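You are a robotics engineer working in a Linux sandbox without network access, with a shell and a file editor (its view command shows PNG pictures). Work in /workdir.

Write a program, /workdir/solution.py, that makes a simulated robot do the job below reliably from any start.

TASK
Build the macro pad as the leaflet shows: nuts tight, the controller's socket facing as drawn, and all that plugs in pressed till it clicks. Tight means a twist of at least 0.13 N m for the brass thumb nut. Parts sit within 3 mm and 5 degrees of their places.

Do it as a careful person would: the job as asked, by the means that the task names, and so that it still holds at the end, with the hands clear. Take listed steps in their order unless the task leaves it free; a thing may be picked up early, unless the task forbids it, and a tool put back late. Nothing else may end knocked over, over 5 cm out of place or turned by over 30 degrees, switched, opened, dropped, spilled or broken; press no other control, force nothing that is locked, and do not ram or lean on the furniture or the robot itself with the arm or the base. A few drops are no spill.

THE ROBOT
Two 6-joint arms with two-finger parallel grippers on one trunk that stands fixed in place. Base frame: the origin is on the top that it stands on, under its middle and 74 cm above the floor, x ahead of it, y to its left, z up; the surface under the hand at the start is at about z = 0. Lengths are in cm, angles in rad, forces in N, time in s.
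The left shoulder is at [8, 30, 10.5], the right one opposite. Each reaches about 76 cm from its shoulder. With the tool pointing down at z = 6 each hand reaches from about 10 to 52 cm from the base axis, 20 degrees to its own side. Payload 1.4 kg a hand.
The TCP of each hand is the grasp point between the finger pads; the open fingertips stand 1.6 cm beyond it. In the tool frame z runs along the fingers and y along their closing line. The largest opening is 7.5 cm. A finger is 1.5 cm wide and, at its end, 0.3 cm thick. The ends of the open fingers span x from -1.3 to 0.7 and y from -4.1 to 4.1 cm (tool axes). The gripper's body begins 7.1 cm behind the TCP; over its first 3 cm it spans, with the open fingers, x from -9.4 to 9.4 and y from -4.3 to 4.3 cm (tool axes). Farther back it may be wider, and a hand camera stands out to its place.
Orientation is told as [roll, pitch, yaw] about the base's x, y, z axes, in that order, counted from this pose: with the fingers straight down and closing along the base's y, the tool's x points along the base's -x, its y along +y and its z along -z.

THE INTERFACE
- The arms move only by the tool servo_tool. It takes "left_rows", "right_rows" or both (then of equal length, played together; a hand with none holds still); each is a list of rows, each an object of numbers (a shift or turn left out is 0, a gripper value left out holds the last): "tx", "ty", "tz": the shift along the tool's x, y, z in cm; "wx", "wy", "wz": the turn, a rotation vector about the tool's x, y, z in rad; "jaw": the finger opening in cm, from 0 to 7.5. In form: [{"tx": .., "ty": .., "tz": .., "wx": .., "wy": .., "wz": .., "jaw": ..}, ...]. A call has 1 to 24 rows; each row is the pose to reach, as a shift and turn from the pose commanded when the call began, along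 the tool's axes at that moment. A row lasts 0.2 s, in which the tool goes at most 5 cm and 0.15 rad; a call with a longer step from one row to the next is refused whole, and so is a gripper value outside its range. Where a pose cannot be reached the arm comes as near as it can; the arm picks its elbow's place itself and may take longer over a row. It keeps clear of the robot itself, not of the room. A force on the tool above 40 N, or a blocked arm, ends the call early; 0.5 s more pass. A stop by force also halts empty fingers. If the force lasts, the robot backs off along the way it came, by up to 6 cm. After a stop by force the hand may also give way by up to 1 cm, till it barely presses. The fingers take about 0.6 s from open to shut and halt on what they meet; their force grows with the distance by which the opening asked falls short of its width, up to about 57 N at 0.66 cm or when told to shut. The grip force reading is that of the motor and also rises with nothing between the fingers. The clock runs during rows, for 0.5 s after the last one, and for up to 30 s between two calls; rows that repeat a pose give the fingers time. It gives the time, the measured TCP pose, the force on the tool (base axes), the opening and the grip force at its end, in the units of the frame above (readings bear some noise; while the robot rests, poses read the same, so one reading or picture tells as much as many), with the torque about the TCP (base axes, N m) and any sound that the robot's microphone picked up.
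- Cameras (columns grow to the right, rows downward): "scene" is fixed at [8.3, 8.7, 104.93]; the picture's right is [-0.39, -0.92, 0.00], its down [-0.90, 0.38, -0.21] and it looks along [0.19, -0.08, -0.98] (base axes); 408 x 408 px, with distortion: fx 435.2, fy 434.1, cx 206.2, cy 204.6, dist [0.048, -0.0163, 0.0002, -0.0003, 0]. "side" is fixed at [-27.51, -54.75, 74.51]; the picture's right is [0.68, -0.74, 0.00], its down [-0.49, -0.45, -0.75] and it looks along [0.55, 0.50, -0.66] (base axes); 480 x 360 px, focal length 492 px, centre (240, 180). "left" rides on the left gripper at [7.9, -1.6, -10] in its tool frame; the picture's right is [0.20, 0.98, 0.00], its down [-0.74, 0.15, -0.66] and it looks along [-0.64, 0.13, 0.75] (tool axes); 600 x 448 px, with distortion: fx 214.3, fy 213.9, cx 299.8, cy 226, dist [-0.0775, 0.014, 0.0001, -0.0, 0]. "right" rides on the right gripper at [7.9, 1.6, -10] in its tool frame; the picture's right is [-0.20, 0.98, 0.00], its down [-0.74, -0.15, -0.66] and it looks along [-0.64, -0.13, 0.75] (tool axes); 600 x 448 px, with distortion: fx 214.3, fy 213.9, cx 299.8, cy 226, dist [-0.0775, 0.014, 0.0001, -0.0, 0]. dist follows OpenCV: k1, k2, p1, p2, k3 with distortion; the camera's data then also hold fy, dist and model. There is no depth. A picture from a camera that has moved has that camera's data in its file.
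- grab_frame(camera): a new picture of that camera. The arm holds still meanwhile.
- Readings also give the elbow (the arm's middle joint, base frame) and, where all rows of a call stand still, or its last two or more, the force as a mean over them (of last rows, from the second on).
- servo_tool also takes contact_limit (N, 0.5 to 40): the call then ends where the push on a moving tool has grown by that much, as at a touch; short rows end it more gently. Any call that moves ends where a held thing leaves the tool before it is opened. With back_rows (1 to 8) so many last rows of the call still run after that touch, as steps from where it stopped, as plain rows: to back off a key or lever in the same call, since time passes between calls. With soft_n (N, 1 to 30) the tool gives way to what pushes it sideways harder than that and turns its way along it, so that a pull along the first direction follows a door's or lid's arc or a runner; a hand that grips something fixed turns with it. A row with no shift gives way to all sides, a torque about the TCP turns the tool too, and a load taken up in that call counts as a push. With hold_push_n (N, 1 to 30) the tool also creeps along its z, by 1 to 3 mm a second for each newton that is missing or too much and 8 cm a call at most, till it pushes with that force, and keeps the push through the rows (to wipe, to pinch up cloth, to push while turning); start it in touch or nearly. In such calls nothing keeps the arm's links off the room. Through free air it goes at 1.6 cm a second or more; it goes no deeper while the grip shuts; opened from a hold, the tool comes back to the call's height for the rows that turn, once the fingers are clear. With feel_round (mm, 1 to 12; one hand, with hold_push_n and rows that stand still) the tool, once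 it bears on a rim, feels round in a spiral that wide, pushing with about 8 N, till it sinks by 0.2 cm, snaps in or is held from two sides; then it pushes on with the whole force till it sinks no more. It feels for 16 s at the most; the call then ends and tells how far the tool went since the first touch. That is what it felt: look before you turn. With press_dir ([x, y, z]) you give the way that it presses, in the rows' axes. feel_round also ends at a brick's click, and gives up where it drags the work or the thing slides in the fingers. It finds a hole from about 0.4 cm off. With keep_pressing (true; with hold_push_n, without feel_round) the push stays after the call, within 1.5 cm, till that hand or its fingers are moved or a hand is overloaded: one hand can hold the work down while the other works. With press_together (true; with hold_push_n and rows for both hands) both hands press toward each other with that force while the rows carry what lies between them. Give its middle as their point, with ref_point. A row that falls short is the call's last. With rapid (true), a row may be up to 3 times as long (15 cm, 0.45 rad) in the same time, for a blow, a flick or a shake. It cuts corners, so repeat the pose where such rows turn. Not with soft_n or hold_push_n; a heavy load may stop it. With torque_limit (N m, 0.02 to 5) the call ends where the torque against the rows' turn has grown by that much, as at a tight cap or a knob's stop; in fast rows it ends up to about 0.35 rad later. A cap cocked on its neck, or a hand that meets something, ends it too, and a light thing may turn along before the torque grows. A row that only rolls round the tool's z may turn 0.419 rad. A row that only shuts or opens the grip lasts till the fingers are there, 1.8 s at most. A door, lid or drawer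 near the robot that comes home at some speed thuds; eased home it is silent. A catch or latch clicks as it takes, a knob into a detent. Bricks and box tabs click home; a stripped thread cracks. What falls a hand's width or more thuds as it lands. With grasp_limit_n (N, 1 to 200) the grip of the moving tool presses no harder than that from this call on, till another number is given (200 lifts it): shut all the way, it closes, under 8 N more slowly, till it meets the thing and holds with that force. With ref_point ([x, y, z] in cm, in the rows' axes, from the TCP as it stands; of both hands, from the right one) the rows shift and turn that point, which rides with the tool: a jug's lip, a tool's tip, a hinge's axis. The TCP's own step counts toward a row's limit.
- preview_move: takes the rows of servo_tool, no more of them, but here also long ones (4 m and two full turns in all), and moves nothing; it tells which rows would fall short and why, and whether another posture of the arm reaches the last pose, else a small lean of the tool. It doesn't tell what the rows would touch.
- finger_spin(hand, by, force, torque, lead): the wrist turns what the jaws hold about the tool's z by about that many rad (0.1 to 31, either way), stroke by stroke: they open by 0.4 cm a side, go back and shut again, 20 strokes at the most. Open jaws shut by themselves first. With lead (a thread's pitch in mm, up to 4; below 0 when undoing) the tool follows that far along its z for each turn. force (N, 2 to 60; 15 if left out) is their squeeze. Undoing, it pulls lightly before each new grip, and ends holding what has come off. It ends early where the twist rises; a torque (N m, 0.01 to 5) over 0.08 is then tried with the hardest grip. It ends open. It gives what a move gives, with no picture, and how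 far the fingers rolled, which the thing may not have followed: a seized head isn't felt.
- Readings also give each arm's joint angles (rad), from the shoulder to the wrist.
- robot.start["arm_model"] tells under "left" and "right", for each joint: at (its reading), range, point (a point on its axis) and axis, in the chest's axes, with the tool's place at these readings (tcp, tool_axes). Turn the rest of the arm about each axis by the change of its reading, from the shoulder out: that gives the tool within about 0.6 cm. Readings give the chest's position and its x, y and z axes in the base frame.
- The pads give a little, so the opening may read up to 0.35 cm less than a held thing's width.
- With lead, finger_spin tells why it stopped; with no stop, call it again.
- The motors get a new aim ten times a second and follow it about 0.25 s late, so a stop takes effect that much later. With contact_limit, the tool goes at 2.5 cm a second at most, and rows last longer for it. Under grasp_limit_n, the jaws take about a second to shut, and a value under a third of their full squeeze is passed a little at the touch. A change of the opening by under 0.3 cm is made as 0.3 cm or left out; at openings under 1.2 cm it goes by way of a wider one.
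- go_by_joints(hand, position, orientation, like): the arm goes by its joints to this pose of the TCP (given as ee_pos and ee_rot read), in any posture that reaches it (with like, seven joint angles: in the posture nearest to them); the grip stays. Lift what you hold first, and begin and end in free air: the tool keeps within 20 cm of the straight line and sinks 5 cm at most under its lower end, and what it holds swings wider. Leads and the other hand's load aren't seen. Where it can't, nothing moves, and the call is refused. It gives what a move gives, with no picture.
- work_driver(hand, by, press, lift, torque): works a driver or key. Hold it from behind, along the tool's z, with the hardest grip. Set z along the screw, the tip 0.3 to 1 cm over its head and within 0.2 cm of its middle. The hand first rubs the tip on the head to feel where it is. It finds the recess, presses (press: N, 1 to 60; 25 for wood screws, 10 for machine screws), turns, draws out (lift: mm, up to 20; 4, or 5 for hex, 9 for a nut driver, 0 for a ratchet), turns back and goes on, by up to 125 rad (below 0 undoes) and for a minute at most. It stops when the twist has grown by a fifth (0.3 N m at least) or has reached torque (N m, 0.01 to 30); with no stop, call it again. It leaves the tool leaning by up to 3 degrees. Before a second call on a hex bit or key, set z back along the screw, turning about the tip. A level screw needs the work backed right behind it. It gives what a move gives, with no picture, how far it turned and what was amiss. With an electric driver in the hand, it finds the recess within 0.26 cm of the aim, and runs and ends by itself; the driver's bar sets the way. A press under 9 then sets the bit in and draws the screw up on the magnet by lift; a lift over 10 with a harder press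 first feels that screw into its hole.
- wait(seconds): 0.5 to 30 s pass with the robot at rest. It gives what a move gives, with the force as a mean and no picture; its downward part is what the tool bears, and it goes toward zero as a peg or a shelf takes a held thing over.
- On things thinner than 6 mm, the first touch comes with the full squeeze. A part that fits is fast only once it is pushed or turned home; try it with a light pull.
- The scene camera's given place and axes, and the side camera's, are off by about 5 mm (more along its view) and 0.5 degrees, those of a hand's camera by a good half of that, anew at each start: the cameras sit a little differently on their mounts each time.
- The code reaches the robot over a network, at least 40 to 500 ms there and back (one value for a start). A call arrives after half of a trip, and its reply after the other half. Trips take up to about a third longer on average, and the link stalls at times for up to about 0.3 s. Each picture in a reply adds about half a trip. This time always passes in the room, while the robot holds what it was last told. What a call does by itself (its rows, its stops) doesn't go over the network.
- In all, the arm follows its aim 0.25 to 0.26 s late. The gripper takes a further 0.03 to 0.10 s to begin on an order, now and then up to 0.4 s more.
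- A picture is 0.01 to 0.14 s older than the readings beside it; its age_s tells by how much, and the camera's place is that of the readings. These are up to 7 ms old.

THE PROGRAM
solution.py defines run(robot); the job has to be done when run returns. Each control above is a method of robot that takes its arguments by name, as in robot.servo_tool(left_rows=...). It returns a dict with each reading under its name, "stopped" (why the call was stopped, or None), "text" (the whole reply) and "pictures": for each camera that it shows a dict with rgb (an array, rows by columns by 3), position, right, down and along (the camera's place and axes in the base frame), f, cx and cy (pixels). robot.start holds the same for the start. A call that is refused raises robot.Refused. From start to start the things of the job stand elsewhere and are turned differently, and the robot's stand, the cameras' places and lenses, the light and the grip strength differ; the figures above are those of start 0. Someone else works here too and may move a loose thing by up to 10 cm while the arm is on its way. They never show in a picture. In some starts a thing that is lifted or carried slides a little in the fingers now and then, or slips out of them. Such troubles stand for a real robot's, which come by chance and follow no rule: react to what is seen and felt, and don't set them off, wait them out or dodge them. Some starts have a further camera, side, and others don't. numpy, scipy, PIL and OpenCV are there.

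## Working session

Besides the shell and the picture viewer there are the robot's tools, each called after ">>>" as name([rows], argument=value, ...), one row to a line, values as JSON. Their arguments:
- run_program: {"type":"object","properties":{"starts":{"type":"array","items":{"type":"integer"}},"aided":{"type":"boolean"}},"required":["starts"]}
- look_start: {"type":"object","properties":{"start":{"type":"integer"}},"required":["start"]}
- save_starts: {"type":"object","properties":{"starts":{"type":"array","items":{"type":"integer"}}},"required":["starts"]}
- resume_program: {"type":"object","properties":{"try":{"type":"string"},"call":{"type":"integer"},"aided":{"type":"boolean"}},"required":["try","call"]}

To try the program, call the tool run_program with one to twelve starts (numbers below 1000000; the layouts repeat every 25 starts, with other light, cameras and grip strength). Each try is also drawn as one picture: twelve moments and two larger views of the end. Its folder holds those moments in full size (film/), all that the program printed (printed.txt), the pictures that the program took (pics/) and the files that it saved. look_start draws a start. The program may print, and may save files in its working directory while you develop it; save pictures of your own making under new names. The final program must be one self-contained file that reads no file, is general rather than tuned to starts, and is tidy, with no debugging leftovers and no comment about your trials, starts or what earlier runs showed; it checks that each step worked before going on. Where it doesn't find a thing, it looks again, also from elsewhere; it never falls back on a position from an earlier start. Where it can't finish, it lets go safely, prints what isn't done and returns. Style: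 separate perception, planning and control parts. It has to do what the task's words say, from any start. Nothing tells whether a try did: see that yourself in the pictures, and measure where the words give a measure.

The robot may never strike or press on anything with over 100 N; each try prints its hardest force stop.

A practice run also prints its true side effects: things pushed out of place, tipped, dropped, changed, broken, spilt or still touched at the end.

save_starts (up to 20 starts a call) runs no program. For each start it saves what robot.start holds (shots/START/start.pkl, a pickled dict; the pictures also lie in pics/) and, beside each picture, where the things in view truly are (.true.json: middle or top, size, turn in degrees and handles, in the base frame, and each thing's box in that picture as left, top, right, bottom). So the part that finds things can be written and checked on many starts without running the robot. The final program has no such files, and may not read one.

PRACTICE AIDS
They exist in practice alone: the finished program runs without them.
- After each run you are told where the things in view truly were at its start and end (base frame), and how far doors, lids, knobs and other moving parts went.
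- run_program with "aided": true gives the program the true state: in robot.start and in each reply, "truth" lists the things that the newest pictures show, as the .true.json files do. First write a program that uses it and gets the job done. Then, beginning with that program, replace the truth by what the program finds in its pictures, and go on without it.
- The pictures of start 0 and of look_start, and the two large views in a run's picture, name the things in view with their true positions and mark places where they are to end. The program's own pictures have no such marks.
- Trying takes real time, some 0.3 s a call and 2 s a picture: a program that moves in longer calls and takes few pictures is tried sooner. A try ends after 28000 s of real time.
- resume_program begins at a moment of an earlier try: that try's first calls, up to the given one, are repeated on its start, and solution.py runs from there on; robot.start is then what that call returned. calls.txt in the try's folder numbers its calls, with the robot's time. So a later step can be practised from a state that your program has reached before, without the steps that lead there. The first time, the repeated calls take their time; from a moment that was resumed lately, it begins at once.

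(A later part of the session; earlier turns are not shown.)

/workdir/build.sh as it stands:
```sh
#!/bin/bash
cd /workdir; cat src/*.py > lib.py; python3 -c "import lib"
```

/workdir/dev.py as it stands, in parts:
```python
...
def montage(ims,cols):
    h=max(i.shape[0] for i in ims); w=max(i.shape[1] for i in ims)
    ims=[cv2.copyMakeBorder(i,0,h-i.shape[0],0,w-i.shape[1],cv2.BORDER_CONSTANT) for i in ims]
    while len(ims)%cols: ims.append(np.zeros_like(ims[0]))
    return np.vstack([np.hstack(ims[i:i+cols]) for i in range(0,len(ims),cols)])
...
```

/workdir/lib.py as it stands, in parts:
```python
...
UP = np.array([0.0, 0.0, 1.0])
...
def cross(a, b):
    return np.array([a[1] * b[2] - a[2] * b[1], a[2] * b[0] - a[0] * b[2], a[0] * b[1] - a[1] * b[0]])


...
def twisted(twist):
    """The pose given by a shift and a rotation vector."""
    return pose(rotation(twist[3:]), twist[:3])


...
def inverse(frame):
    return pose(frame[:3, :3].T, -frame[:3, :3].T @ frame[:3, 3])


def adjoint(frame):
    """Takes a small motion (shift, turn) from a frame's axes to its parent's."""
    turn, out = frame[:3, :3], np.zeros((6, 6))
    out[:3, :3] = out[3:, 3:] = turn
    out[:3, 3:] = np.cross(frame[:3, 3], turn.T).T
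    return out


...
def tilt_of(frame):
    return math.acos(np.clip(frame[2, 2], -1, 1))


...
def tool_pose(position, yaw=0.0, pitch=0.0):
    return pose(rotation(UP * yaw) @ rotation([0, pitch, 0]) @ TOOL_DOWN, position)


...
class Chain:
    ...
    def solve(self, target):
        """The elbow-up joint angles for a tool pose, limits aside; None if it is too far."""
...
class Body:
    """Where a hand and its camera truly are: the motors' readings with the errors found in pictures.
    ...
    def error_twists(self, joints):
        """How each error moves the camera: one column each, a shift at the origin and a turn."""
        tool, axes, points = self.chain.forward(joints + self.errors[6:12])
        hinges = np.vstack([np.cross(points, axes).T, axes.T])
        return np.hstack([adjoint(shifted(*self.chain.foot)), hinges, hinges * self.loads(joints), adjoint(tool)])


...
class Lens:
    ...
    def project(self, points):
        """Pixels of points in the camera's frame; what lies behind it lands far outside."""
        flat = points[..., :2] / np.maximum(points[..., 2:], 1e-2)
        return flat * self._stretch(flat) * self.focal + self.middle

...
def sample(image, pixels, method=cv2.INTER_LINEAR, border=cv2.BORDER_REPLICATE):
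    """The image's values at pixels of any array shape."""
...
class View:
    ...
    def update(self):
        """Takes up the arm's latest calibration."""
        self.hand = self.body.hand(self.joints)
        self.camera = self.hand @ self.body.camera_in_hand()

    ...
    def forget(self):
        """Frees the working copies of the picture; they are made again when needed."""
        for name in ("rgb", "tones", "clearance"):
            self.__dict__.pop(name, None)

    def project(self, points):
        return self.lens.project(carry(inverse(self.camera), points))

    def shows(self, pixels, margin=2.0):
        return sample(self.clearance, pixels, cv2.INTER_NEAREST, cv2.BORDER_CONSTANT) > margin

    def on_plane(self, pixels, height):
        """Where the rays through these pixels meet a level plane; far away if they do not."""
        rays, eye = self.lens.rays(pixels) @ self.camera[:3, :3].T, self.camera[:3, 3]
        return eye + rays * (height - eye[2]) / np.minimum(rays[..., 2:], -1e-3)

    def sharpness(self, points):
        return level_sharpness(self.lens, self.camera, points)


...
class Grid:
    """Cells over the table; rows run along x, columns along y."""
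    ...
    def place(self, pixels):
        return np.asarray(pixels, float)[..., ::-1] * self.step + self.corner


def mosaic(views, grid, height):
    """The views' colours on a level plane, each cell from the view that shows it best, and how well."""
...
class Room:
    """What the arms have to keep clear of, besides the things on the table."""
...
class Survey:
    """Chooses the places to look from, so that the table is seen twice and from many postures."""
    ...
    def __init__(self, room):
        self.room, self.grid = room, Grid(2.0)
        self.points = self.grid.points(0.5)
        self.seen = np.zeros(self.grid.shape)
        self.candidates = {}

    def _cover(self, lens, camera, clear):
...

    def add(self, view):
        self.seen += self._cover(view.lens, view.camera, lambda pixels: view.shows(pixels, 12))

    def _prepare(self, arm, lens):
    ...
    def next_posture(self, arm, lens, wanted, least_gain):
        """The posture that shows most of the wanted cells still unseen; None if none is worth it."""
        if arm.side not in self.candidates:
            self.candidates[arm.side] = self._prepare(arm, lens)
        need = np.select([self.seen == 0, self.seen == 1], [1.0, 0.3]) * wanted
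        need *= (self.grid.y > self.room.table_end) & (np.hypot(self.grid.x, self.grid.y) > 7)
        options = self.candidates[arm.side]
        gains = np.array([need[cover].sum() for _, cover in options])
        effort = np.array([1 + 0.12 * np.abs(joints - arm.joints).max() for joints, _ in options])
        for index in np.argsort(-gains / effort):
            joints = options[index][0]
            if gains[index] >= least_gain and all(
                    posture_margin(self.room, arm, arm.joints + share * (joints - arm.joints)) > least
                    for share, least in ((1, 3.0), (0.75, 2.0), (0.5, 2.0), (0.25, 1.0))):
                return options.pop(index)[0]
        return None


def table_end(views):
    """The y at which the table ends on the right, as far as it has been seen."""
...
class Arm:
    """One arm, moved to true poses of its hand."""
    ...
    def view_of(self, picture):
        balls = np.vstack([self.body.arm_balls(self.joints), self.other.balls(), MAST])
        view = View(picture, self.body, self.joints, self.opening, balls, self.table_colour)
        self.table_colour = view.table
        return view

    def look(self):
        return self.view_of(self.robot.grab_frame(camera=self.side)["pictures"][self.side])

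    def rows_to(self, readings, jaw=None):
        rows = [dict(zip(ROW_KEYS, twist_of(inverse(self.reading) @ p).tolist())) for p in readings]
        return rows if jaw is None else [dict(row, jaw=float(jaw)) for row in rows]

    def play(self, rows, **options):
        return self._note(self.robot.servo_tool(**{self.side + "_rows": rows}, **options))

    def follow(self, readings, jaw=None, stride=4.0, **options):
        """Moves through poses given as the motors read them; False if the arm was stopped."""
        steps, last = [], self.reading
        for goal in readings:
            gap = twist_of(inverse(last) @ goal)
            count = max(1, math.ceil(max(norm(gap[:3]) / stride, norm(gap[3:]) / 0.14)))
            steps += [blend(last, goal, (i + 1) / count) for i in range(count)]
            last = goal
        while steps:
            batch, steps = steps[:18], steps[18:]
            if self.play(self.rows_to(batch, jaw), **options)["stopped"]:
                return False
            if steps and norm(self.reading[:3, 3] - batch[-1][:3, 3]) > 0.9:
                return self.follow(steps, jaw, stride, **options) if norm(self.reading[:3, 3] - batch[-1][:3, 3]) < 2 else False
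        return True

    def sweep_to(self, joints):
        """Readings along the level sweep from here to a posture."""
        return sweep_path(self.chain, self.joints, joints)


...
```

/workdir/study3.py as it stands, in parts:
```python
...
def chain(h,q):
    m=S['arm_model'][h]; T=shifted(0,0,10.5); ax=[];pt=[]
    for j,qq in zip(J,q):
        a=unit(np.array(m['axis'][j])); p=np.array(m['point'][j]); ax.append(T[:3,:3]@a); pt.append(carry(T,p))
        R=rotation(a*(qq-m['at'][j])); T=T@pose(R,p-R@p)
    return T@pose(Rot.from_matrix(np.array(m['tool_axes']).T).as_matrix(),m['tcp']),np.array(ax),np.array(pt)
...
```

```bash
cd /workdir && cat > t.py <<'E'
from lib import *
import pickle,sys
from dev import montage
ims=[]
for s in (0,4,7):
    vs=pickle.load(open(f'runs/008_start{s}/views.pkl','rb'))
    g=Grid(0.15,(-6,62),(-85,35))
    rgb,w=mosaic(vs,g,0.8)
    ims.append(np.clip(rgb[::-1,::-1,::-1]*1.2,0,255).astype(np.uint8))
cv2.imwrite('v/m.png',montage(ims,2))
E
python3 t.py; cat runs/008_start0/log.txt; ls start0/pics shots/0 shots/0/pics; python3 -c "
import json;d=json.load(open('shots/0/pics/000_scene.true.json'));print(json.dumps(d)[:3000])"
```

```text
left -44.0 True [ 0.9   0.21  1.7   1.43  1.72 -0.63] [-0.003  0.008 -0.007 -0.001 -0.003 -0.001]
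left -44.0 True [ 0.36 -0.05  1.98  1.27  1.33  1.36] [ 0.002  0.002 -0.002  0.004  0.001 -0.001]
left -44.0 True [0.84 0.21 1.7  1.43 1.42 0.63] [-0.006 -0.01   0.008 -0.008 -0.008  0.003]
right -44.0 True [0.15 0.21 1.7  1.43 1.42 0.63] [-0.003  0.01  -0.002 -0.004  0.001 -0.007]
right -44.0 True [ 0.01 -0.05  1.98  1.27  1.33  1.36] [ 0.005 -0.01   0.     0.007  0.006  0.003]
right -44.0 True [ 0.48 -0.33  2.2   1.36  1.81 -1.21] [-0.    -0.005 -0.005  0.001 -0.004 -0.003]
right -45.0 True [ 1.66 -0.4   2.18  1.36  1.57 -1.44] [ 0.017 -0.002  0.014  0.003  0.002  0.016]
right -45.0 True [ 2.01 -0.4   2.18  1.36  1.57 -1.44] [-0.007  0.001 -0.002  0.001 -0.003 -0.007]
right -45.0 True [ 1.53 -0.33  2.2   1.36  1.81 -1.21] [ 0.01  -0.001 -0.009  0.005 -0.01  -0.007]
right -45.0 True [ 0.33 -0.05  1.98  1.27  1.82 -1.36] [-0.008  0.002  0.001 -0.004  0.005  0.006]
right -45.0 True [ 0.13 -0.33  2.2   1.36  1.81 -1.21] [-0.008 -0.003 -0.005 -0.003 -0.001 -0.017]
right -46.0 True [ 0.68 -0.05  1.98  1.27  1.82 -1.36] [-0.     0.004 -0.002  0.007 -0.008  0.013]
right -46.0 True [ 1.03 -0.05  1.98  1.27  1.82 -1.36] [ 0.006 -0.005  0.006 -0.005  0.002  0.001]
right -46.0 True [ 1.38 -0.05  1.98  1.27  1.82 -1.36] [-0.009 -0.009  0.005  0.    -0.001 -0.007]
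right -46.0 True [ 1.18 -0.33  2.2   1.36  1.81 -1.21] [ 0.029  0.01  -0.005 -0.002  0.012  0.011]
right -46.0 True [ 2.23 -0.33  2.2   1.36  1.81 -1.21] [-0.023 -0.005 -0.002  0.001 -0.007 -0.   ]
right -46.0 True [ 0.43 -0.08  2.01  1.42  1.44  0.56] [-0.     0.002 -0.002  0.001 -0.    -0.002]
right -46.0 True [ 0.77 -0.08  2.01  1.42  1.44  0.56] [ 0.    -0.005  0.006  0.002 -0.008  0.01 ]
right -46.0 True [ 1.12 -0.08  2.01  1.42  1.44  0.56] [-0.004 -0.005  0.001  0.004 -0.    -0.001]
shots/0:
pics
start.pkl

shots/0/pics:
000_left.json
000_left.png
000_left.true.json
000_right.json
000_right.png
000_right.true.json
000_scene.json
000_scene.png
000_scene.true.json
000_side.json
000_side.png
000_side.true.json

start0/pics:
000_left.json
000_left.png
000_right.json
000_right.png
000_scene.json
000_scene.png
000_side.json
000_side.png
{"time_s": 0.0, "things": [{"name": "macro pad base", "centre": [16.6, -5.4, 1.6], "size": [20.0, 5.6, 3.2], "yaw": 5.0, "tilt": 0, "foot_top_z": [0.0, 3.2], "box": [220, 201, 278, 283]}, {"name": "cork sheet", "centre": [39.6, -8.0, 1.3], "size": [20.0, 5.6, 0.2], "yaw": -90.0, "tilt": 0, "foot_top_z": [1.2, 1.4], "box": [180, 128, 261, 177]}, {"name": "green circuit board", "centre": [28.8, -26.6, 2.4], "size": [20.0, 5.6, 2.1], "yaw": -23.0, "tilt": 1, "foot_top_z": [1.2, 3.5], "box": [294, 124, 321, 202]}, {"name": "white spacer", "centre": [39.1, -31.6, 1.3], "size": [20.0, 5.6, 0.2], "yaw": -87.0, "tilt": 0, "foot_top_z": [1.2, 1.4], "box": [268, 94, 347, 145]}, {"name": "macro pad switch plate", "centre": [24.5, 13.0, 1.4], "size": [20.0, 5.6, 0.3], "yaw": -87.0, "tilt": 0, "foot_top_z": [1.2, 1.5], "box": [122, 213, 207, 268]}, {"name": "orange top frame", "centre": [39.6, 15.5, 1.4], "size": [20.0, 5.6, 0.3], "yaw": -90.0, "tilt":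 0, "foot_top_z": [1.2, 1.5], "box": [91, 163, 174, 213]}, {"name": "brass thumb nut", "centre": [46.7, -38.0, 0.7], "size": [1.8, 1.8, 1.3], "yaw": -114.0, "tilt": 0, "foot_top_z": [0.0, 1.3]}, {"name": "brass thumb nut", "centre": [30.6, 11.4, 0.7], "size": [1.8, 1.8, 1.3], "yaw": 44.0, "tilt": 0, "foot_top_z": [0.0, 1.3], "box": [157, 211, 165, 219]}, {"name": "blue controller board", "centre": [28.1, -15.5, 0.6], "size": [1.8, 3.5, 1.2], "yaw": -151.0, "tilt": 0, "foot_top_z": [0.0, 1.2], "box": [260, 175, 274, 190]}, {"name": "small display", "centre": [7.1, 9.0, 0.5], "size": [1.5, 3.0, 1.0], "yaw": 38.0, "tilt": 0, "foot_top_z": [0.0, 1.0], "box": [203, 295, 214, 309]}, {"name": "red key switch", "centre": [46.5, -28.1, 0.8], "size": [1.6, 1.6, 1.5], "yaw": 164.0, "tilt": 0, "foot_top_z": [0.0, 1.5], "box": [278, 97, 286, 104]}, {"name": "yellow key switch", "centre": [21.0, -17.4, 0.8], "size": [1.6, 1.6, 1.5], "yaw": 162.0, "tilt": 0, "foot_top_z": [0.0, 1.5], "box": [282, 202, 289, 209]}, {"name": "green key switch", "centre": [31.6, 3.0, 0.8], "size": [1.6, 1.6, 1.5], "yaw": -57.0, "tilt": 0, "foot_top_z": [0.0, 1.5], "box": [188, 193, 196, 202]}, {"name": "blue key switch", "centre": [33.3, -10.3, 0.8], "size": [1.6, 1.6, 1.5], "yaw": -74.0, "tilt": 0, "foot_top_z": [0.0, 1.5], "box": [235, 168, 243, 177]}, {"name": "red keycap", "centre": [17.5, 5.0, 0.6], "size": [1.8, 1.8, 1.1], "yaw": 142.0, "tilt": 0, "foot_top_z": [0.0, 1.1], "box": [202, 250, 212, 259]}, {"name": "yellow keycap", "centre": [33.3, -2.3, 0.6], "size": [1.8, 1.8, 1.1], "yaw": 136.0, "tilt": 0, "foot_top_z": [0.0, 1.1], "box": [205, 180, 214, 189]}]}
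```

View /workdir/v/m.png

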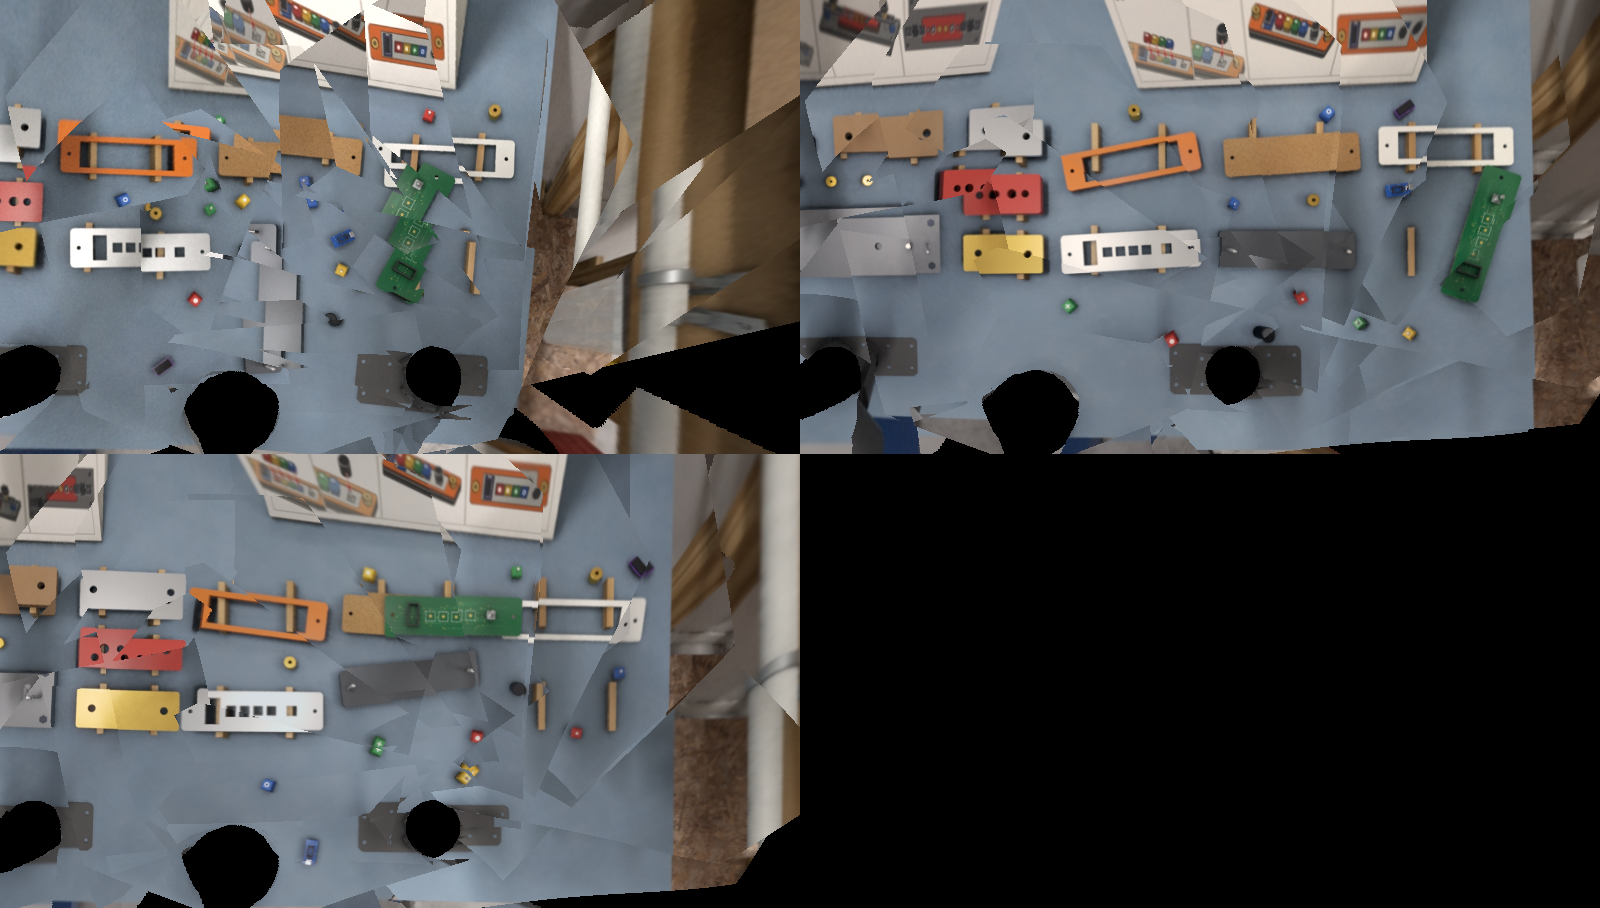

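```bash
cd /workdir && cat tab.py; cat study1.py; python3 - <<'E'
import json,glob
for s in range(25):
    th={}
    for f in glob.glob(f'shots/{s}/pics/*.true.json'):
        for t in json.load(open(f))['things']: th[(t['name'],tuple(t['centre']))]=t
    o=[]
    for (n,c),t in th.items():
        k={'macro pad base':'B','cork sheet':'C','green circuit board':'P','white spacer':'S','macro pad switch plate':'W','orange top frame':'F'}.get(n)
        if k: o.append(f"{k}({c[0]:.0f},{c[1]:.0f},{t['yaw']:.0f}{',t%d'%t['tilt'] if t['tilt'] else ''}{',z%.1f'%t['foot_top_z'][0] if k in 'BP' else ''})")
    print(s,' '.join(sorted(o)))
E
```

```text
import json,glob,pickle,collections
import numpy as np
T={}
for i in range(28):
    d={}
    for c in ('scene','side','right','left'):
        try: j=json.load(open(f'shots/{i}/pics/000_{c}.true.json'))
        except: continue
        cnt=collections.Counter()
        for t in j['things']:
            n=t['name']; cnt[n]+=1
            d[n+(str(cnt[n]) if 'nut' in n else '')]=t
    T[i]=d
names=[]
for i in T:
    for n in T[i]:
        if n not in names: names.append(n)
for n in names[:6]:
    print(n)
    print('  '+' | '.join(f"{i}:{t['centre'][0]:.0f},{t['centre'][1]:.0f} y{t['yaw']:.0f}"+(f" t{t['tilt']}" if t['tilt'] else '')+f" z{t['foot_top_z'][0]}" for i in T for t in [T[i].get(n)] if t))
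for n in names[6:]:
    print(n, [T[i][n]['size'] for i in T if n in T[i]][0])
    print('  '+' | '.join(f"{i}:{t['centre'][0]:.0f},{t['centre'][1]:.0f}"+(f" t{t['tilt']}" if t['tilt'] else '')+(f" z{t['foot_top_z'][0]}" if t['foot_top_z'][0] else '') for i in T for t in [T[i].get(n)] if t))
from dev import *
from scipy.optimize import least_squares
from scipy.ndimage import map_coordinates
L=pickle.load(open('runs/005_start0/log.pkl','rb'))
def rrect(l,w,r,step=0.4):
    P=[];N=[]
    for s,(a,b) in enumerate(((l,w),(w,l),(l,w),(w,l))):
        n=np.array([np.sin(s*np.pi/2),-np.cos(s*np.pi/2)]); t=np.array([-n[1],n[0]])
        for u in np.linspace(-a/2+r+.1,a/2-r-.1,int(a/step)): P.append(n*b/2+t*u);N.append(n)
    return np.array(P),np.array(N)
def fit(p,corners,thick):
    K,D=KD(p); obj=np.array([[-10,-2.8,0],[10,-2.8,0],[10,2.8,0],[-10,2.8,0]],float)
    ok,rv,tv=cv2.solvePnP(obj,np.array(corners,float),K,D,flags=cv2.SOLVEPNP_IPPE)
    x=np.r_[rv.ravel(),tv.ravel()]
    P,N=rrect(20,5.6,.8); P=np.c_[P,0*P[:,0]];N=np.c_[N,0*N[:,0]]
    im=cv2.GaussianBlur(p['rgb'].astype(np.float32),(0,0),.7)
    pr=lambda x,X: cv2.projectPoints(X,x[:3],x[3:],K,D)[0].reshape(-1,2)
    for rng in (8,5,3,2,2):
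        uv=pr(x,P); t=pr(x,P+np.cross([0,0,1],N)*.01)-uv; t/=np.linalg.norm(t,axis=1)[:,None]; n=np.c_[t[:,1],-t[:,0]]
        s=np.arange(-rng,rng+.01,.1); q=uv[:,None]+n[:,None]*s[None,:,None]
        v=np.stack([map_coordinates(im[...,c],[q[...,1],q[...,0]],order=3,mode='nearest') for c in range(3)],-1)
        g=np.linalg.norm(np.gradient(v,axis=1),axis=2); k=g.argmax(1); tgt=q[np.arange(len(k)),k]
        ok=(uv>3).all(1)&(uv<[596,444]).all(1)
        r=least_squares(lambda x:((pr(x,P)-tgt)*n).sum(1)[ok],x,loss='cauchy',f_scale=.4); x=r.x
    print('med res',np.median(np.abs(r.fun)))
    R=Rot.from_rotvec(x[:3]).as_matrix()
    q=dict(p); q['position']=-R.T@x[3:]; q['right'],q['down'],q['along']=R
    return q
def grid(im,S,w,h):
    im=im.copy()
    for a in range(-10,11):
        u=int(round((a+w/2)*S-.5)); cv2.line(im,(u,0),(u,12),(0,255,255)); cv2.putText(im,str(a),(u-5,26),0,.4,(0,255,255))
    for b in range(-3,4):
        v=int(round((h/2-b)*S-.5)); cv2.line(im,(0,v),(12,v),(0,255,255))
    return im
if __name__=='__main__':
    out=[]
    for i,c in ((4,[(474,113),(186,149),(155,56),(503,8)]),(18,[(451,608),(136,540),(107,422),(506,506)])):
        p=L[i]['pictures'][L[i]['hand']]
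        c=np.array(c,float); 
        if i==18: c[:,1]-=448
        q=fit(p,c[[3,2,1,0]],.2); print(q['position'],camR(q).T@[0,0,1],camR(p).T@[0,0,1])
        out.append(grid(ortho(q,(0,0),0,22,7,80,0),80,22,7))
    cv2.imwrite('v/a.png',np.vstack(out))
0 B(17,-5,5,z0.0) C(40,-8,-90) F(40,16,-90) P(29,-27,-23,t1,z1.2) S(39,-32,-87) W(24,13,-87)
1 B(24,-38,-90,z0.0) C(40,-38,-90) F(40,-14,-90) P(9,-57,-27,t7,z0.0) S(39,-62,-88) W(23,-14,-89)
2 B(18,-14,34,z0.0) C(40,-18,-90) F(40,6,-90) P(28,-40,83,t17,z0.0) S(40,-42,-90) W(24,5,-96)
3 B(12,-12,-19,z0.0) C(40,-18,-90) F(40,6,-90) P(17,-30,96,z0.0) S(42,-42,-86,t14) W(24,5,-88)
4 B(24,-38,-90,z0.0) C(38,-39,-87) F(37,-15,-80) P(27,-67,-19,t1,z1.1) S(40,-62,-90) W(24,-15,-87)
5 B(14,-1,78,z0.0) C(40,-8,-96) F(39,15,-92) P(30,-27,0,t1,z1.2) S(40,-32,-90) W(24,16,-90)
6 B(25,-18,-93,z0.0) C(40,-18,-90) F(40,6,-90) P(37,-34,61,z1.4) S(40,-42,-90) W(24,6,-90)
7 B(29,-27,-83,z0.0) C(38,-27,-93) F(38,-5,-96) P(38,-34,-91,t2,z1.4) S(37,-51,-91,t14) W(24,-4,-90)
8 B(24,-9,-99,z0.0) C(41,-7,-84) F(38,16,-91) P(20,-32,-78,t14,z0.0) S(40,-32,-90) W(24,16,-90)
9 B(24,-18,-90,z0.0) C(40,-18,-91) F(38,5,-86) P(37,-20,109,z1.4) S(40,-42,-90) W(24,6,-90)
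10 B(25,-30,-88,z0.0) C(40,-28,-90) F(42,-5,-106) P(16,-50,38,t7,z0.0) S(40,-52,-90) W(23,-7,-90)
11 B(15,-62,-69,z0.0) C(41,-37,-90) F(41,-16,-90) P(40,-59,86,z1.4) S(40,-62,-90) W(24,-15,-90)
12 B(23,-21,-94,z0.0) C(38,-18,-94) F(39,5,-94) P(21,-41,-15,z0.0) S(40,-42,-90) W(26,6,-93)
13 B(10,-15,12,z0.0) C(40,-18,-90,t4) F(40,6,-90) P(33,-31,72,t4,z0.0) S(40,-42,-90) W(26,5,-96)
14 B(22,-2,9,z0.0) C(40,-8,-90) F(40,16,-90) P(26,-34,116,z1.2) S(40,-32,-89) W(24,16,-90)
15 B(16,-17,-91,z0.0) C(40,-27,-89) F(41,-5,-90) P(26,-51,-74,z1.2) S(37,-51,-88,t14) W(24,-4,-90)
16 B(25,-46,-77,z0.0) C(40,-43,-88) F(40,-19,-90) P(28,-66,32,t23,z0.0) S(40,-66,-90) W(24,-19,-93)
17 B(27,-38,-98,z0.0) C(42,-39,-88) F(40,-14,-90) P(40,-59,-100,t6,z1.0) S(42,-62,-88,t14) W(24,-14,-90)
18 B(27,-11,90,z0.0) C(40,-8,-90) F(42,16,-94,t14) P(40,-29,-70,z1.4) S(41,-32,-99) W(24,16,-90)
19 B(24,-18,-90,z0.0) C(40,-18,-90) F(40,6,-90) P(20,-42,61,t5,z0.0) S(42,-41,-91,t14) W(25,5,-86)
20 B(24,-42,-94,z0.0) C(39,-43,-91) F(43,-19,-90,t14) P(25,-74,-176,t15,z0.0) S(40,-66,-90) W(23,-20,-83)
21 B(26,-19,-87,z0.0) C(40,-18,-90) F(40,6,-90) P(21,-44,165,t9,z0.0) S(40,-42,-90) W(25,5,-89)
22 B(19,-14,-174,z0.0) C(40,-8,-90) F(36,16,-87,t14) P(22,-31,106,z1.2) S(40,-31,-87) W(27,15,-88)
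23 B(12,-17,178,z0.0) C(40,-17,-90) F(40,6,-90) P(35,-45,-92,t18,z0.0) S(40,-42,-90) W(26,5,-98)
24 B(16,-15,-10,z0.0) C(40,-8,-90) F(38,15,-90,t14) P(36,-36,173,t1,z1.2) S(40,-31,-91) W(27,11,-90)
```

```bash
cd /workdir && python3 - <<'E'
import pickle
L=pickle.load(open('runs/005_start0/log.pkl','rb'))
print(type(L),len(L)); e=L[0]; print(type(e), e.keys() if hasattr(e,'keys') else [type(x) for x in e])
T=pickle.load(open('runs/005_start0/true.pkl','rb')); print(type(T), len(T))
E
ls runs/005_start0 runs/005_start0/pics | head -30; ls runs/008_start0
```

```text
<class 'list'> 24
<class 'dict'> dict_keys(['stopped', 'text', 't', 'left_ee_pos', 'left_ee_rot', 'left_contact_force', 'left_mean force', 'left_torque', 'left_width', 'left_finger_force', 'left_joint angles', 'left_elbow', 'right_ee_pos', 'right_ee_rot', 'right_contact_force', 'right_mean force', 'right_torque', 'right_width', 'right_finger_force', 'right_joint angles', 'right_elbow', 'chest position', 'chest axes', 'pictures', 'P', 'hand'])
<class 'tuple'> 3
runs/005_start0:
calls.txt
film
film.png
log.pkl
pics
printed.txt
solution.py
true.pkl

runs/005_start0/pics:
000_left.json
000_left.png
000_right.json
000_right.png
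000_scene.json
000_scene.png
000_side.json
000_side.png
004_right.json
004_right.png
008_right.json
008_right.png
011_right.json
011_right.png
015_right.json
015_right.png
018_right.json
018_right.png
022_right.json
calls.txt
film
film.png
log.txt
pics
printed.txt
solution.py
views.pkl
```

```bash
cd /workdir && cat > src/34_atlas.py <<'E'
# ================================================================ perception: the arms' errors

TIE_HEIGHT = 1.0
VIEW_NOISE = np.array([0.04] * 3 + [0.0025] * 3)      # what the arm's model leaves open in any one view


def tie_points(views):
    """Corners that two views both show: (view, other view, pixels in the one, pixels in the other)."""
    grid, half, reach = Grid(0.2, (-4, 50), (-90, 50)), 10, 18
    points, maps = grid.points(TIE_HEIGHT), []
    for view in views:
        pixels = view.project(points)
        clear = view.shows(pixels, 3) & (view.sharpness(points) > 3.5)
        flat = np.clip(sample(view.rgb, pixels), 0, 255).astype(np.uint8) * clear[..., None]
        clear = cv2.erode(clear.astype(np.uint8), np.ones((2 * half + 1,) * 2), borderValue=0)
        strength = sum(cv2.cornerMinEigenVal(np.ascontiguousarray(flat[..., c]), 7) for c in range(3)) * clear
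        peaks = np.argwhere((strength == cv2.dilate(strength, np.ones((15, 15)))) & (strength > 1.5e-3))
        maps.append((flat, clear, peaks))
        view.forget()
    ties = []
    for i, j in itertools.combinations(range(len(views)), 2):
        (flat, _, peaks), (other, clear, _), pairs = maps[i], maps[j], []
        for row, column in peaks[clear[tuple(peaks.T)] > 0]:
            top, left = max(row - half - reach, 0), max(column - half - reach, 0)
            patch = flat[row - half:row + half + 1, column - half:column + half + 1]
            score = cv2.matchTemplate(other[top:row + half + reach + 1, left:column + half + reach + 1],
                                      patch, cv2.TM_CCOEFF_NORMED)
            _, best, _, at = cv2.minMaxLoc(score)
            if best > 0.7 and cv2.circle(score, at, 6, -1, -1).max() < best - 0.08:
                pairs.append([(column, row), (left + at[0] + half, top + at[1] + half)])
        if pairs:
            places = np.insert(grid.place(pairs), 2, TIE_HEIGHT, -1)
            ties.append((views[i], views[j], views[i].project(places[:, 0]), views[j].project(places[:, 1])))
    return ties


class Landmark:
    """A plate that stays where it is while views are taken of it."""

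    def __init__(self, frame, rest_heights=()):
        self.frame, self.rest_heights, self.sightings = frame, rest_heights, []


class Atlas:
    """Finds the arms' errors, and the landmarks' poses with them, from what the views agree on."""

    def __init__(self, bodies):
        self.bodies, self.views, self.landmarks = bodies, [], []
        self.size = len(Body.SPREAD)

    def _span(self, view):
        first = self.bodies.index(view.body) * self.size
        return slice(first, first + self.size)

    def _step(self, curvature, slope):
        """Adds what is known of the errors beforehand, and moves them to where all agrees best."""
        count = len(self.bodies) * self.size
        firmness = np.tile(Body.SPREAD ** -2, len(self.bodies))
        curvature[np.arange(count), np.arange(count)] += firmness
        slope[:count] += firmness * np.concatenate([body.errors for body in self.bodies])
        step = -np.linalg.solve(curvature, slope)
        for body, change in zip(self.bodies, step[:count].reshape(-1, self.size)):
            body.errors += change
        for view in self.views:
            view.update()
        return step[count:]

    def settle_ties(self, ties):
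        """A first calibration, to a few millimetres."""
        count = len(self.bodies) * self.size
        for scale in (2.0, 1.2, 0.8, 0.5, 0.35, 0.25, 0.2):
            twists = {id(view): view.body.error_twists(view.joints) for view in self.views}
            curvature, slope = np.zeros((count, count)), np.zeros(count)
            for first, second, *pixels in ties:
                gap, parallax, effect = 0, 0, np.zeros((len(pixels[0]), 2, count))
                for view, seen, sign in zip((first, second), pixels, (1, -1)):
                    spot = view.on_plane(seen, TIE_HEIGHT)
                    lean = (spot - view.camera[:3, 3])[:, :2] / (TIE_HEIGHT - view.camera[2, 3])
                    twist = twists[id(view)]
                    moved = twist[:3] + np.cross(twist[3:].T, spot[:, None]).transpose(0, 2, 1)
                    effect[:, :, self._span(view)] += sign * (moved[:, :2] - lean[:, :, None] * moved[:, 2:])
                    gap, parallax = gap + sign * spot[:, :2], parallax + sign * lean
                firm = np.linalg.inv(scale ** 2 * np.eye(2) + 0.6 ** 2 * parallax[:, :, None] * parallax[:, None])
                firm /= 1 + np.einsum("ni,nij,nj->n", gap, firm, gap)[:, None, None]
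                curvature += np.einsum("nia,nib->ab", effect, firm @ effect, optimize=True)
                slope += np.einsum("nia,nij,nj->a", effect, firm, gap)
            self._step(curvature, slope)

    def settle(self, rounds=3):
        """The fine calibration, from the plates' outlines."""
        count = len(self.bodies) * self.size
        total = count + 6 * len(self.landmarks)
        twists = {id(view): view.body.error_twists(view.joints) for view in self.views}
        for _ in range(rounds):
            curvature, slope = np.zeros((total, total)), np.zeros(total)
            for index, mark in enumerate(self.landmarks):
                own = slice(count + 6 * index, count + 6 * index + 6)
                into_mark = adjoint(inverse(mark.frame))
                for sighting in mark.sightings:
                    firm, pull = sighting.linearised(mark.frame)
                    span, effect = self._span(sighting.view), -into_mark @ twists[id(sighting.view)]
                    curvature[own, own] += firm
                    curvature[own, span] += firm @ effect
                    curvature[span, own] += effect.T @ firm
                    curvature[span, span] += effect.T @ firm @ effect
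                    slope[own] += pull
                    slope[span] += effect.T @ pull
                firm, pull = resting(mark.frame, mark.rest_heights)
                curvature[own, own] += firm
                slope[own] += pull
            for mark, step in zip(self.landmarks, self._step(curvature, slope).reshape(-1, 6)):
                mark.frame = mark.frame @ twisted(step)


def resting(frame, heights):
    """Curvature and slope that draw a plate that is nearly level to the nearest height at which it can rest."""
    gap = np.zeros(6)
    spread = np.array([3.0, 3.0, 3.0, 0.5, 0.5, 0.5])
    if len(heights) and tilt_of(frame) < 0.03:
        lean = frame[:3, :3].T @ UP
        gap[2:5] = min((frame[2, 3] - height for height in heights), key=abs), lean[1], -lean[0]
        spread[2:5] = 0.03, 0.004, 0.002
    firm = np.diag(1 / (spread ** 2 + gap ** 2))
    return firm, firm @ gap


E
./build.sh; cat > t.py <<'E'
from lib import *
import pickle,sys,time
from dev import montage
ims=[]
for s in (0,4,7):
    vs=pickle.load(open(f'runs/008_start{s}/views.pkl','rb'))
    t=time.time()
    A=Atlas([vs[0].body,vs[1].body]); A.views=vs
    ties=tie_points(vs); t1=time.time()
    A.settle_ties(ties); print(len(ties),sum(len(t[2]) for t in ties),t1-t,time.time()-t1)
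    for b in A.bodies: print(np.round(b.errors[:3],2),np.round(np.degrees(b.errors[3:12]),1),np.round(b.errors[18:21],2))
    pickle.dump(vs,open(f'v/views{s}.pkl','wb'))
    g=Grid(0.15,(-6,62),(-85,35))
    rgb,w=mosaic(vs,g,1.3)
    ims.append(np.clip(rgb[::-1,::-1,::-1]*1.2,0,255).astype(np.uint8))
cv2.imwrite('v/m.png',montage(ims,2))
E
python3 t.py
```

```text
159 1020 1.956911563873291 0.3935546875
[ 0.09  0.28 -0.14] [-0.1  0.4 -0.3 -0.3 -0.2 -0.4  0.4  1.5 -5.1] [ 0.18 -0.11 -0.21]
[-0.09 -0.28 -0.02] [-0.7  0.7  0.  -0.  -0.2 -0.6 -0.8 -1.3  1.4] [-0.18  0.05 -0.1 ]
194 1377 2.710766315460205 0.45801568031311035
[-0.59 -0.08  0.49] [-0.4  1.   0.3  0.3  0.3 -0.3 -1.2 -0.9 -0.1] [ 0.23  0.21 -0.55]
[0.59 0.08 0.31] [-0.2 -0.1  1.  -1.  -0.1  2.3  2.9 -1.7 -2.2] [ 0.08 -0.06 -0.28]
188 1125 2.2550008296966553 0.4497687816619873
[0.14 0.08 0.35] [-0.6  0.5 -0.2 -0.2  0.2  0.7  0.6  0.4 -0.4] [ 0.07 -0.05 -0.53]
[-0.14 -0.08 -0.6 ] [-0.3  0.2 -0.2  0.2 -1.1 -0.1  0.1 -0.2  1.8] [-0.29 -0.01  0.11]
```

View /workdir/v/m.png

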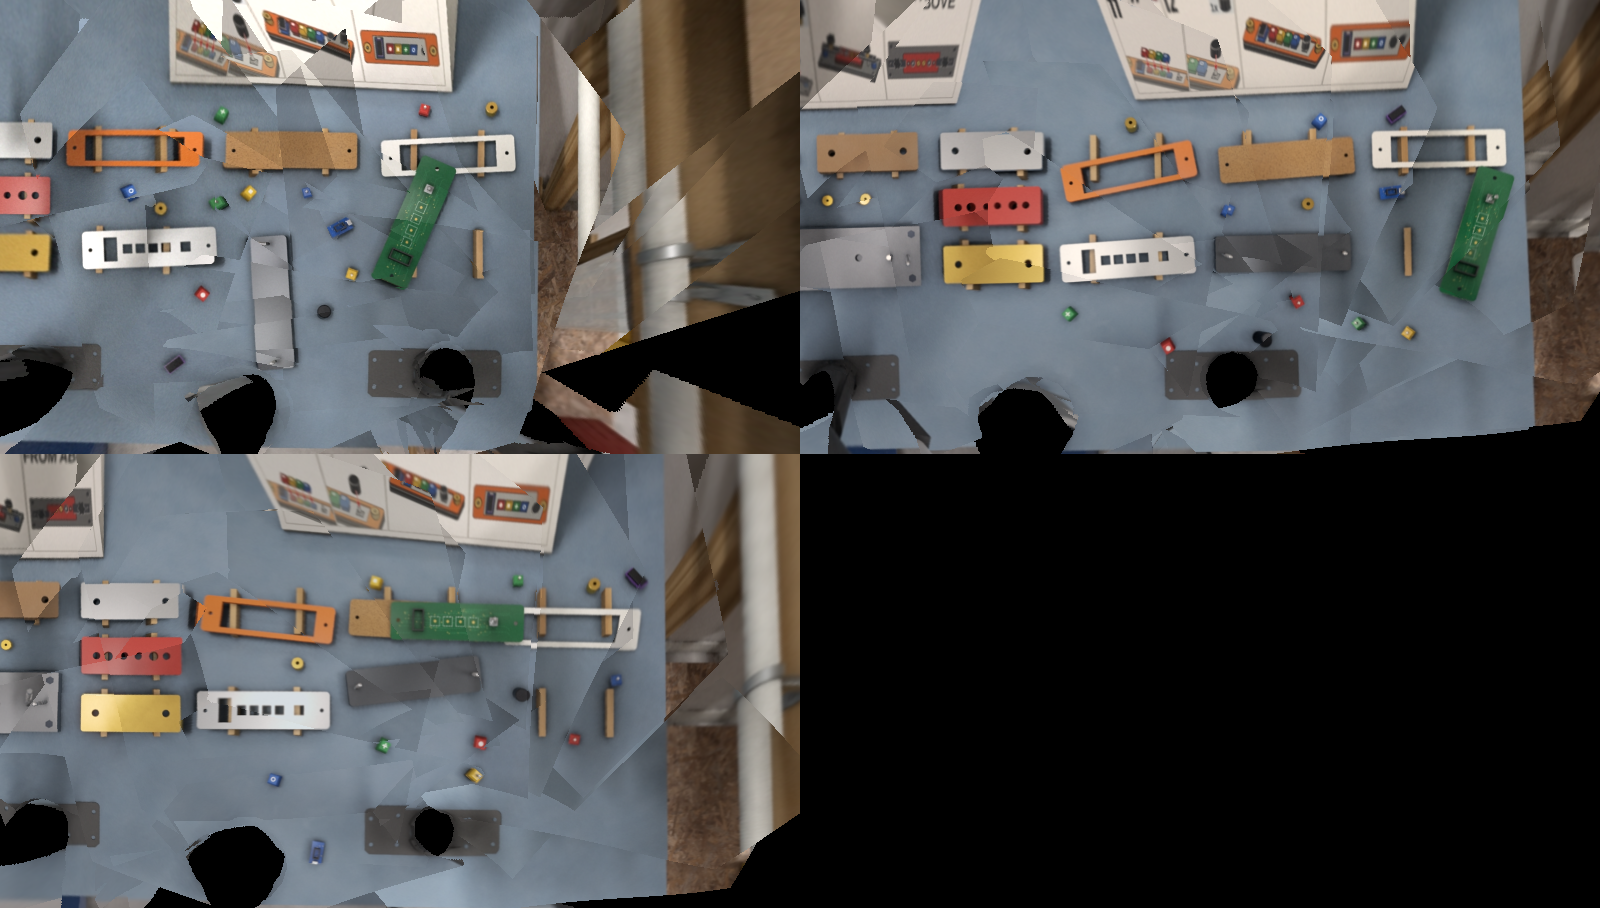

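```bash
cd /workdir && python3 - <<'E'
import re
p='src/50_room.py'; s=open(p).read()
s=s.replace("""        self.candidates = {}
""","""        self.candidates, self.rolls = {}, {"left": [], "right": []}
""")
s=s.replace("""    def add(self, view):
""","""    def add(self, view):
        self.rolls[view.body.side].append(view.joints[5])
""")
s=s.replace("""        effort = np.array([1 + 0.12 * np.abs(joints - arm.joints).max() for joints, _ in options])
""","""        effort = np.array([1 + 0.12 * np.abs(joints - arm.joints).max()
                           + 0.3 * (np.abs(self.rolls[arm.side] - joints[5]) < 0.6).sum() for joints, _ in options])
""")
open(p,'w').write(s)
p='src/60_arm.py'; s=open(p).read()
a=s.index("        while steps:"); b=s.index("    def sweep_to")
s=s[:a]+"""        for batch in np.array_split(np.array(steps), math.ceil(len(steps) / 16)):
            if self.play(self.rows_to(batch, jaw), **options)["stopped"]:
                return False
        return True

"""+s[b:]
open(p,'w').write(s)
E
./build.sh; cat > solution.py <<'E'
import sys; sys.path.insert(0,'/workdir')
from lib import *
import pickle,time
def run(robot):
    R,Lf=Arm(robot,'right'),Arm(robot,'left'); R.other,Lf.other=Lf,R
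    room=Room(); sv=Survey(room); t0=time.time()
    views=[a.view_of(robot.start['pictures'][a.side]) for a in (R,Lf)]
    for v in views: sv.add(v)
    g=sv.grid; log=open('log.txt','w')
    for arm,want,gain,most in ((Lf,(g.x>2)&(g.x<52)&(g.y>-6)&(g.y<28),4,5),(R,(g.x>1)&(g.x<52)&(g.y<8),10,12)):
        for k in range(most):
            room.table_end=table_end(views)
            q=sv.next_posture(arm,views[0].lens,want,gain)
            if q is None: break
            ok=arm.follow(arm.sweep_to(q)); v=arm.look(); views.append(v); sv.add(v)
            print(arm.side,room.table_end,ok,np.round(q,2),np.round(arm.joints-q,3),file=log)
        if arm is Lf: arm.follow(arm.sweep_to(arm.chain.solve(tool_pose([26,38,12],.4))))
    for v in views: v.forget()
    pickle.dump(views,open('views.pkl','wb')); print(len(views),round(time.time()-t0),round(time.process_time()))
E
(for i in $(seq 1 40); do sleep 15; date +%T; top -bn1 -o %CPU | head -14 | tail -12 | cut -c1-90; done > v/top.txt 2>&1 &)
```

```text
(no output)
```

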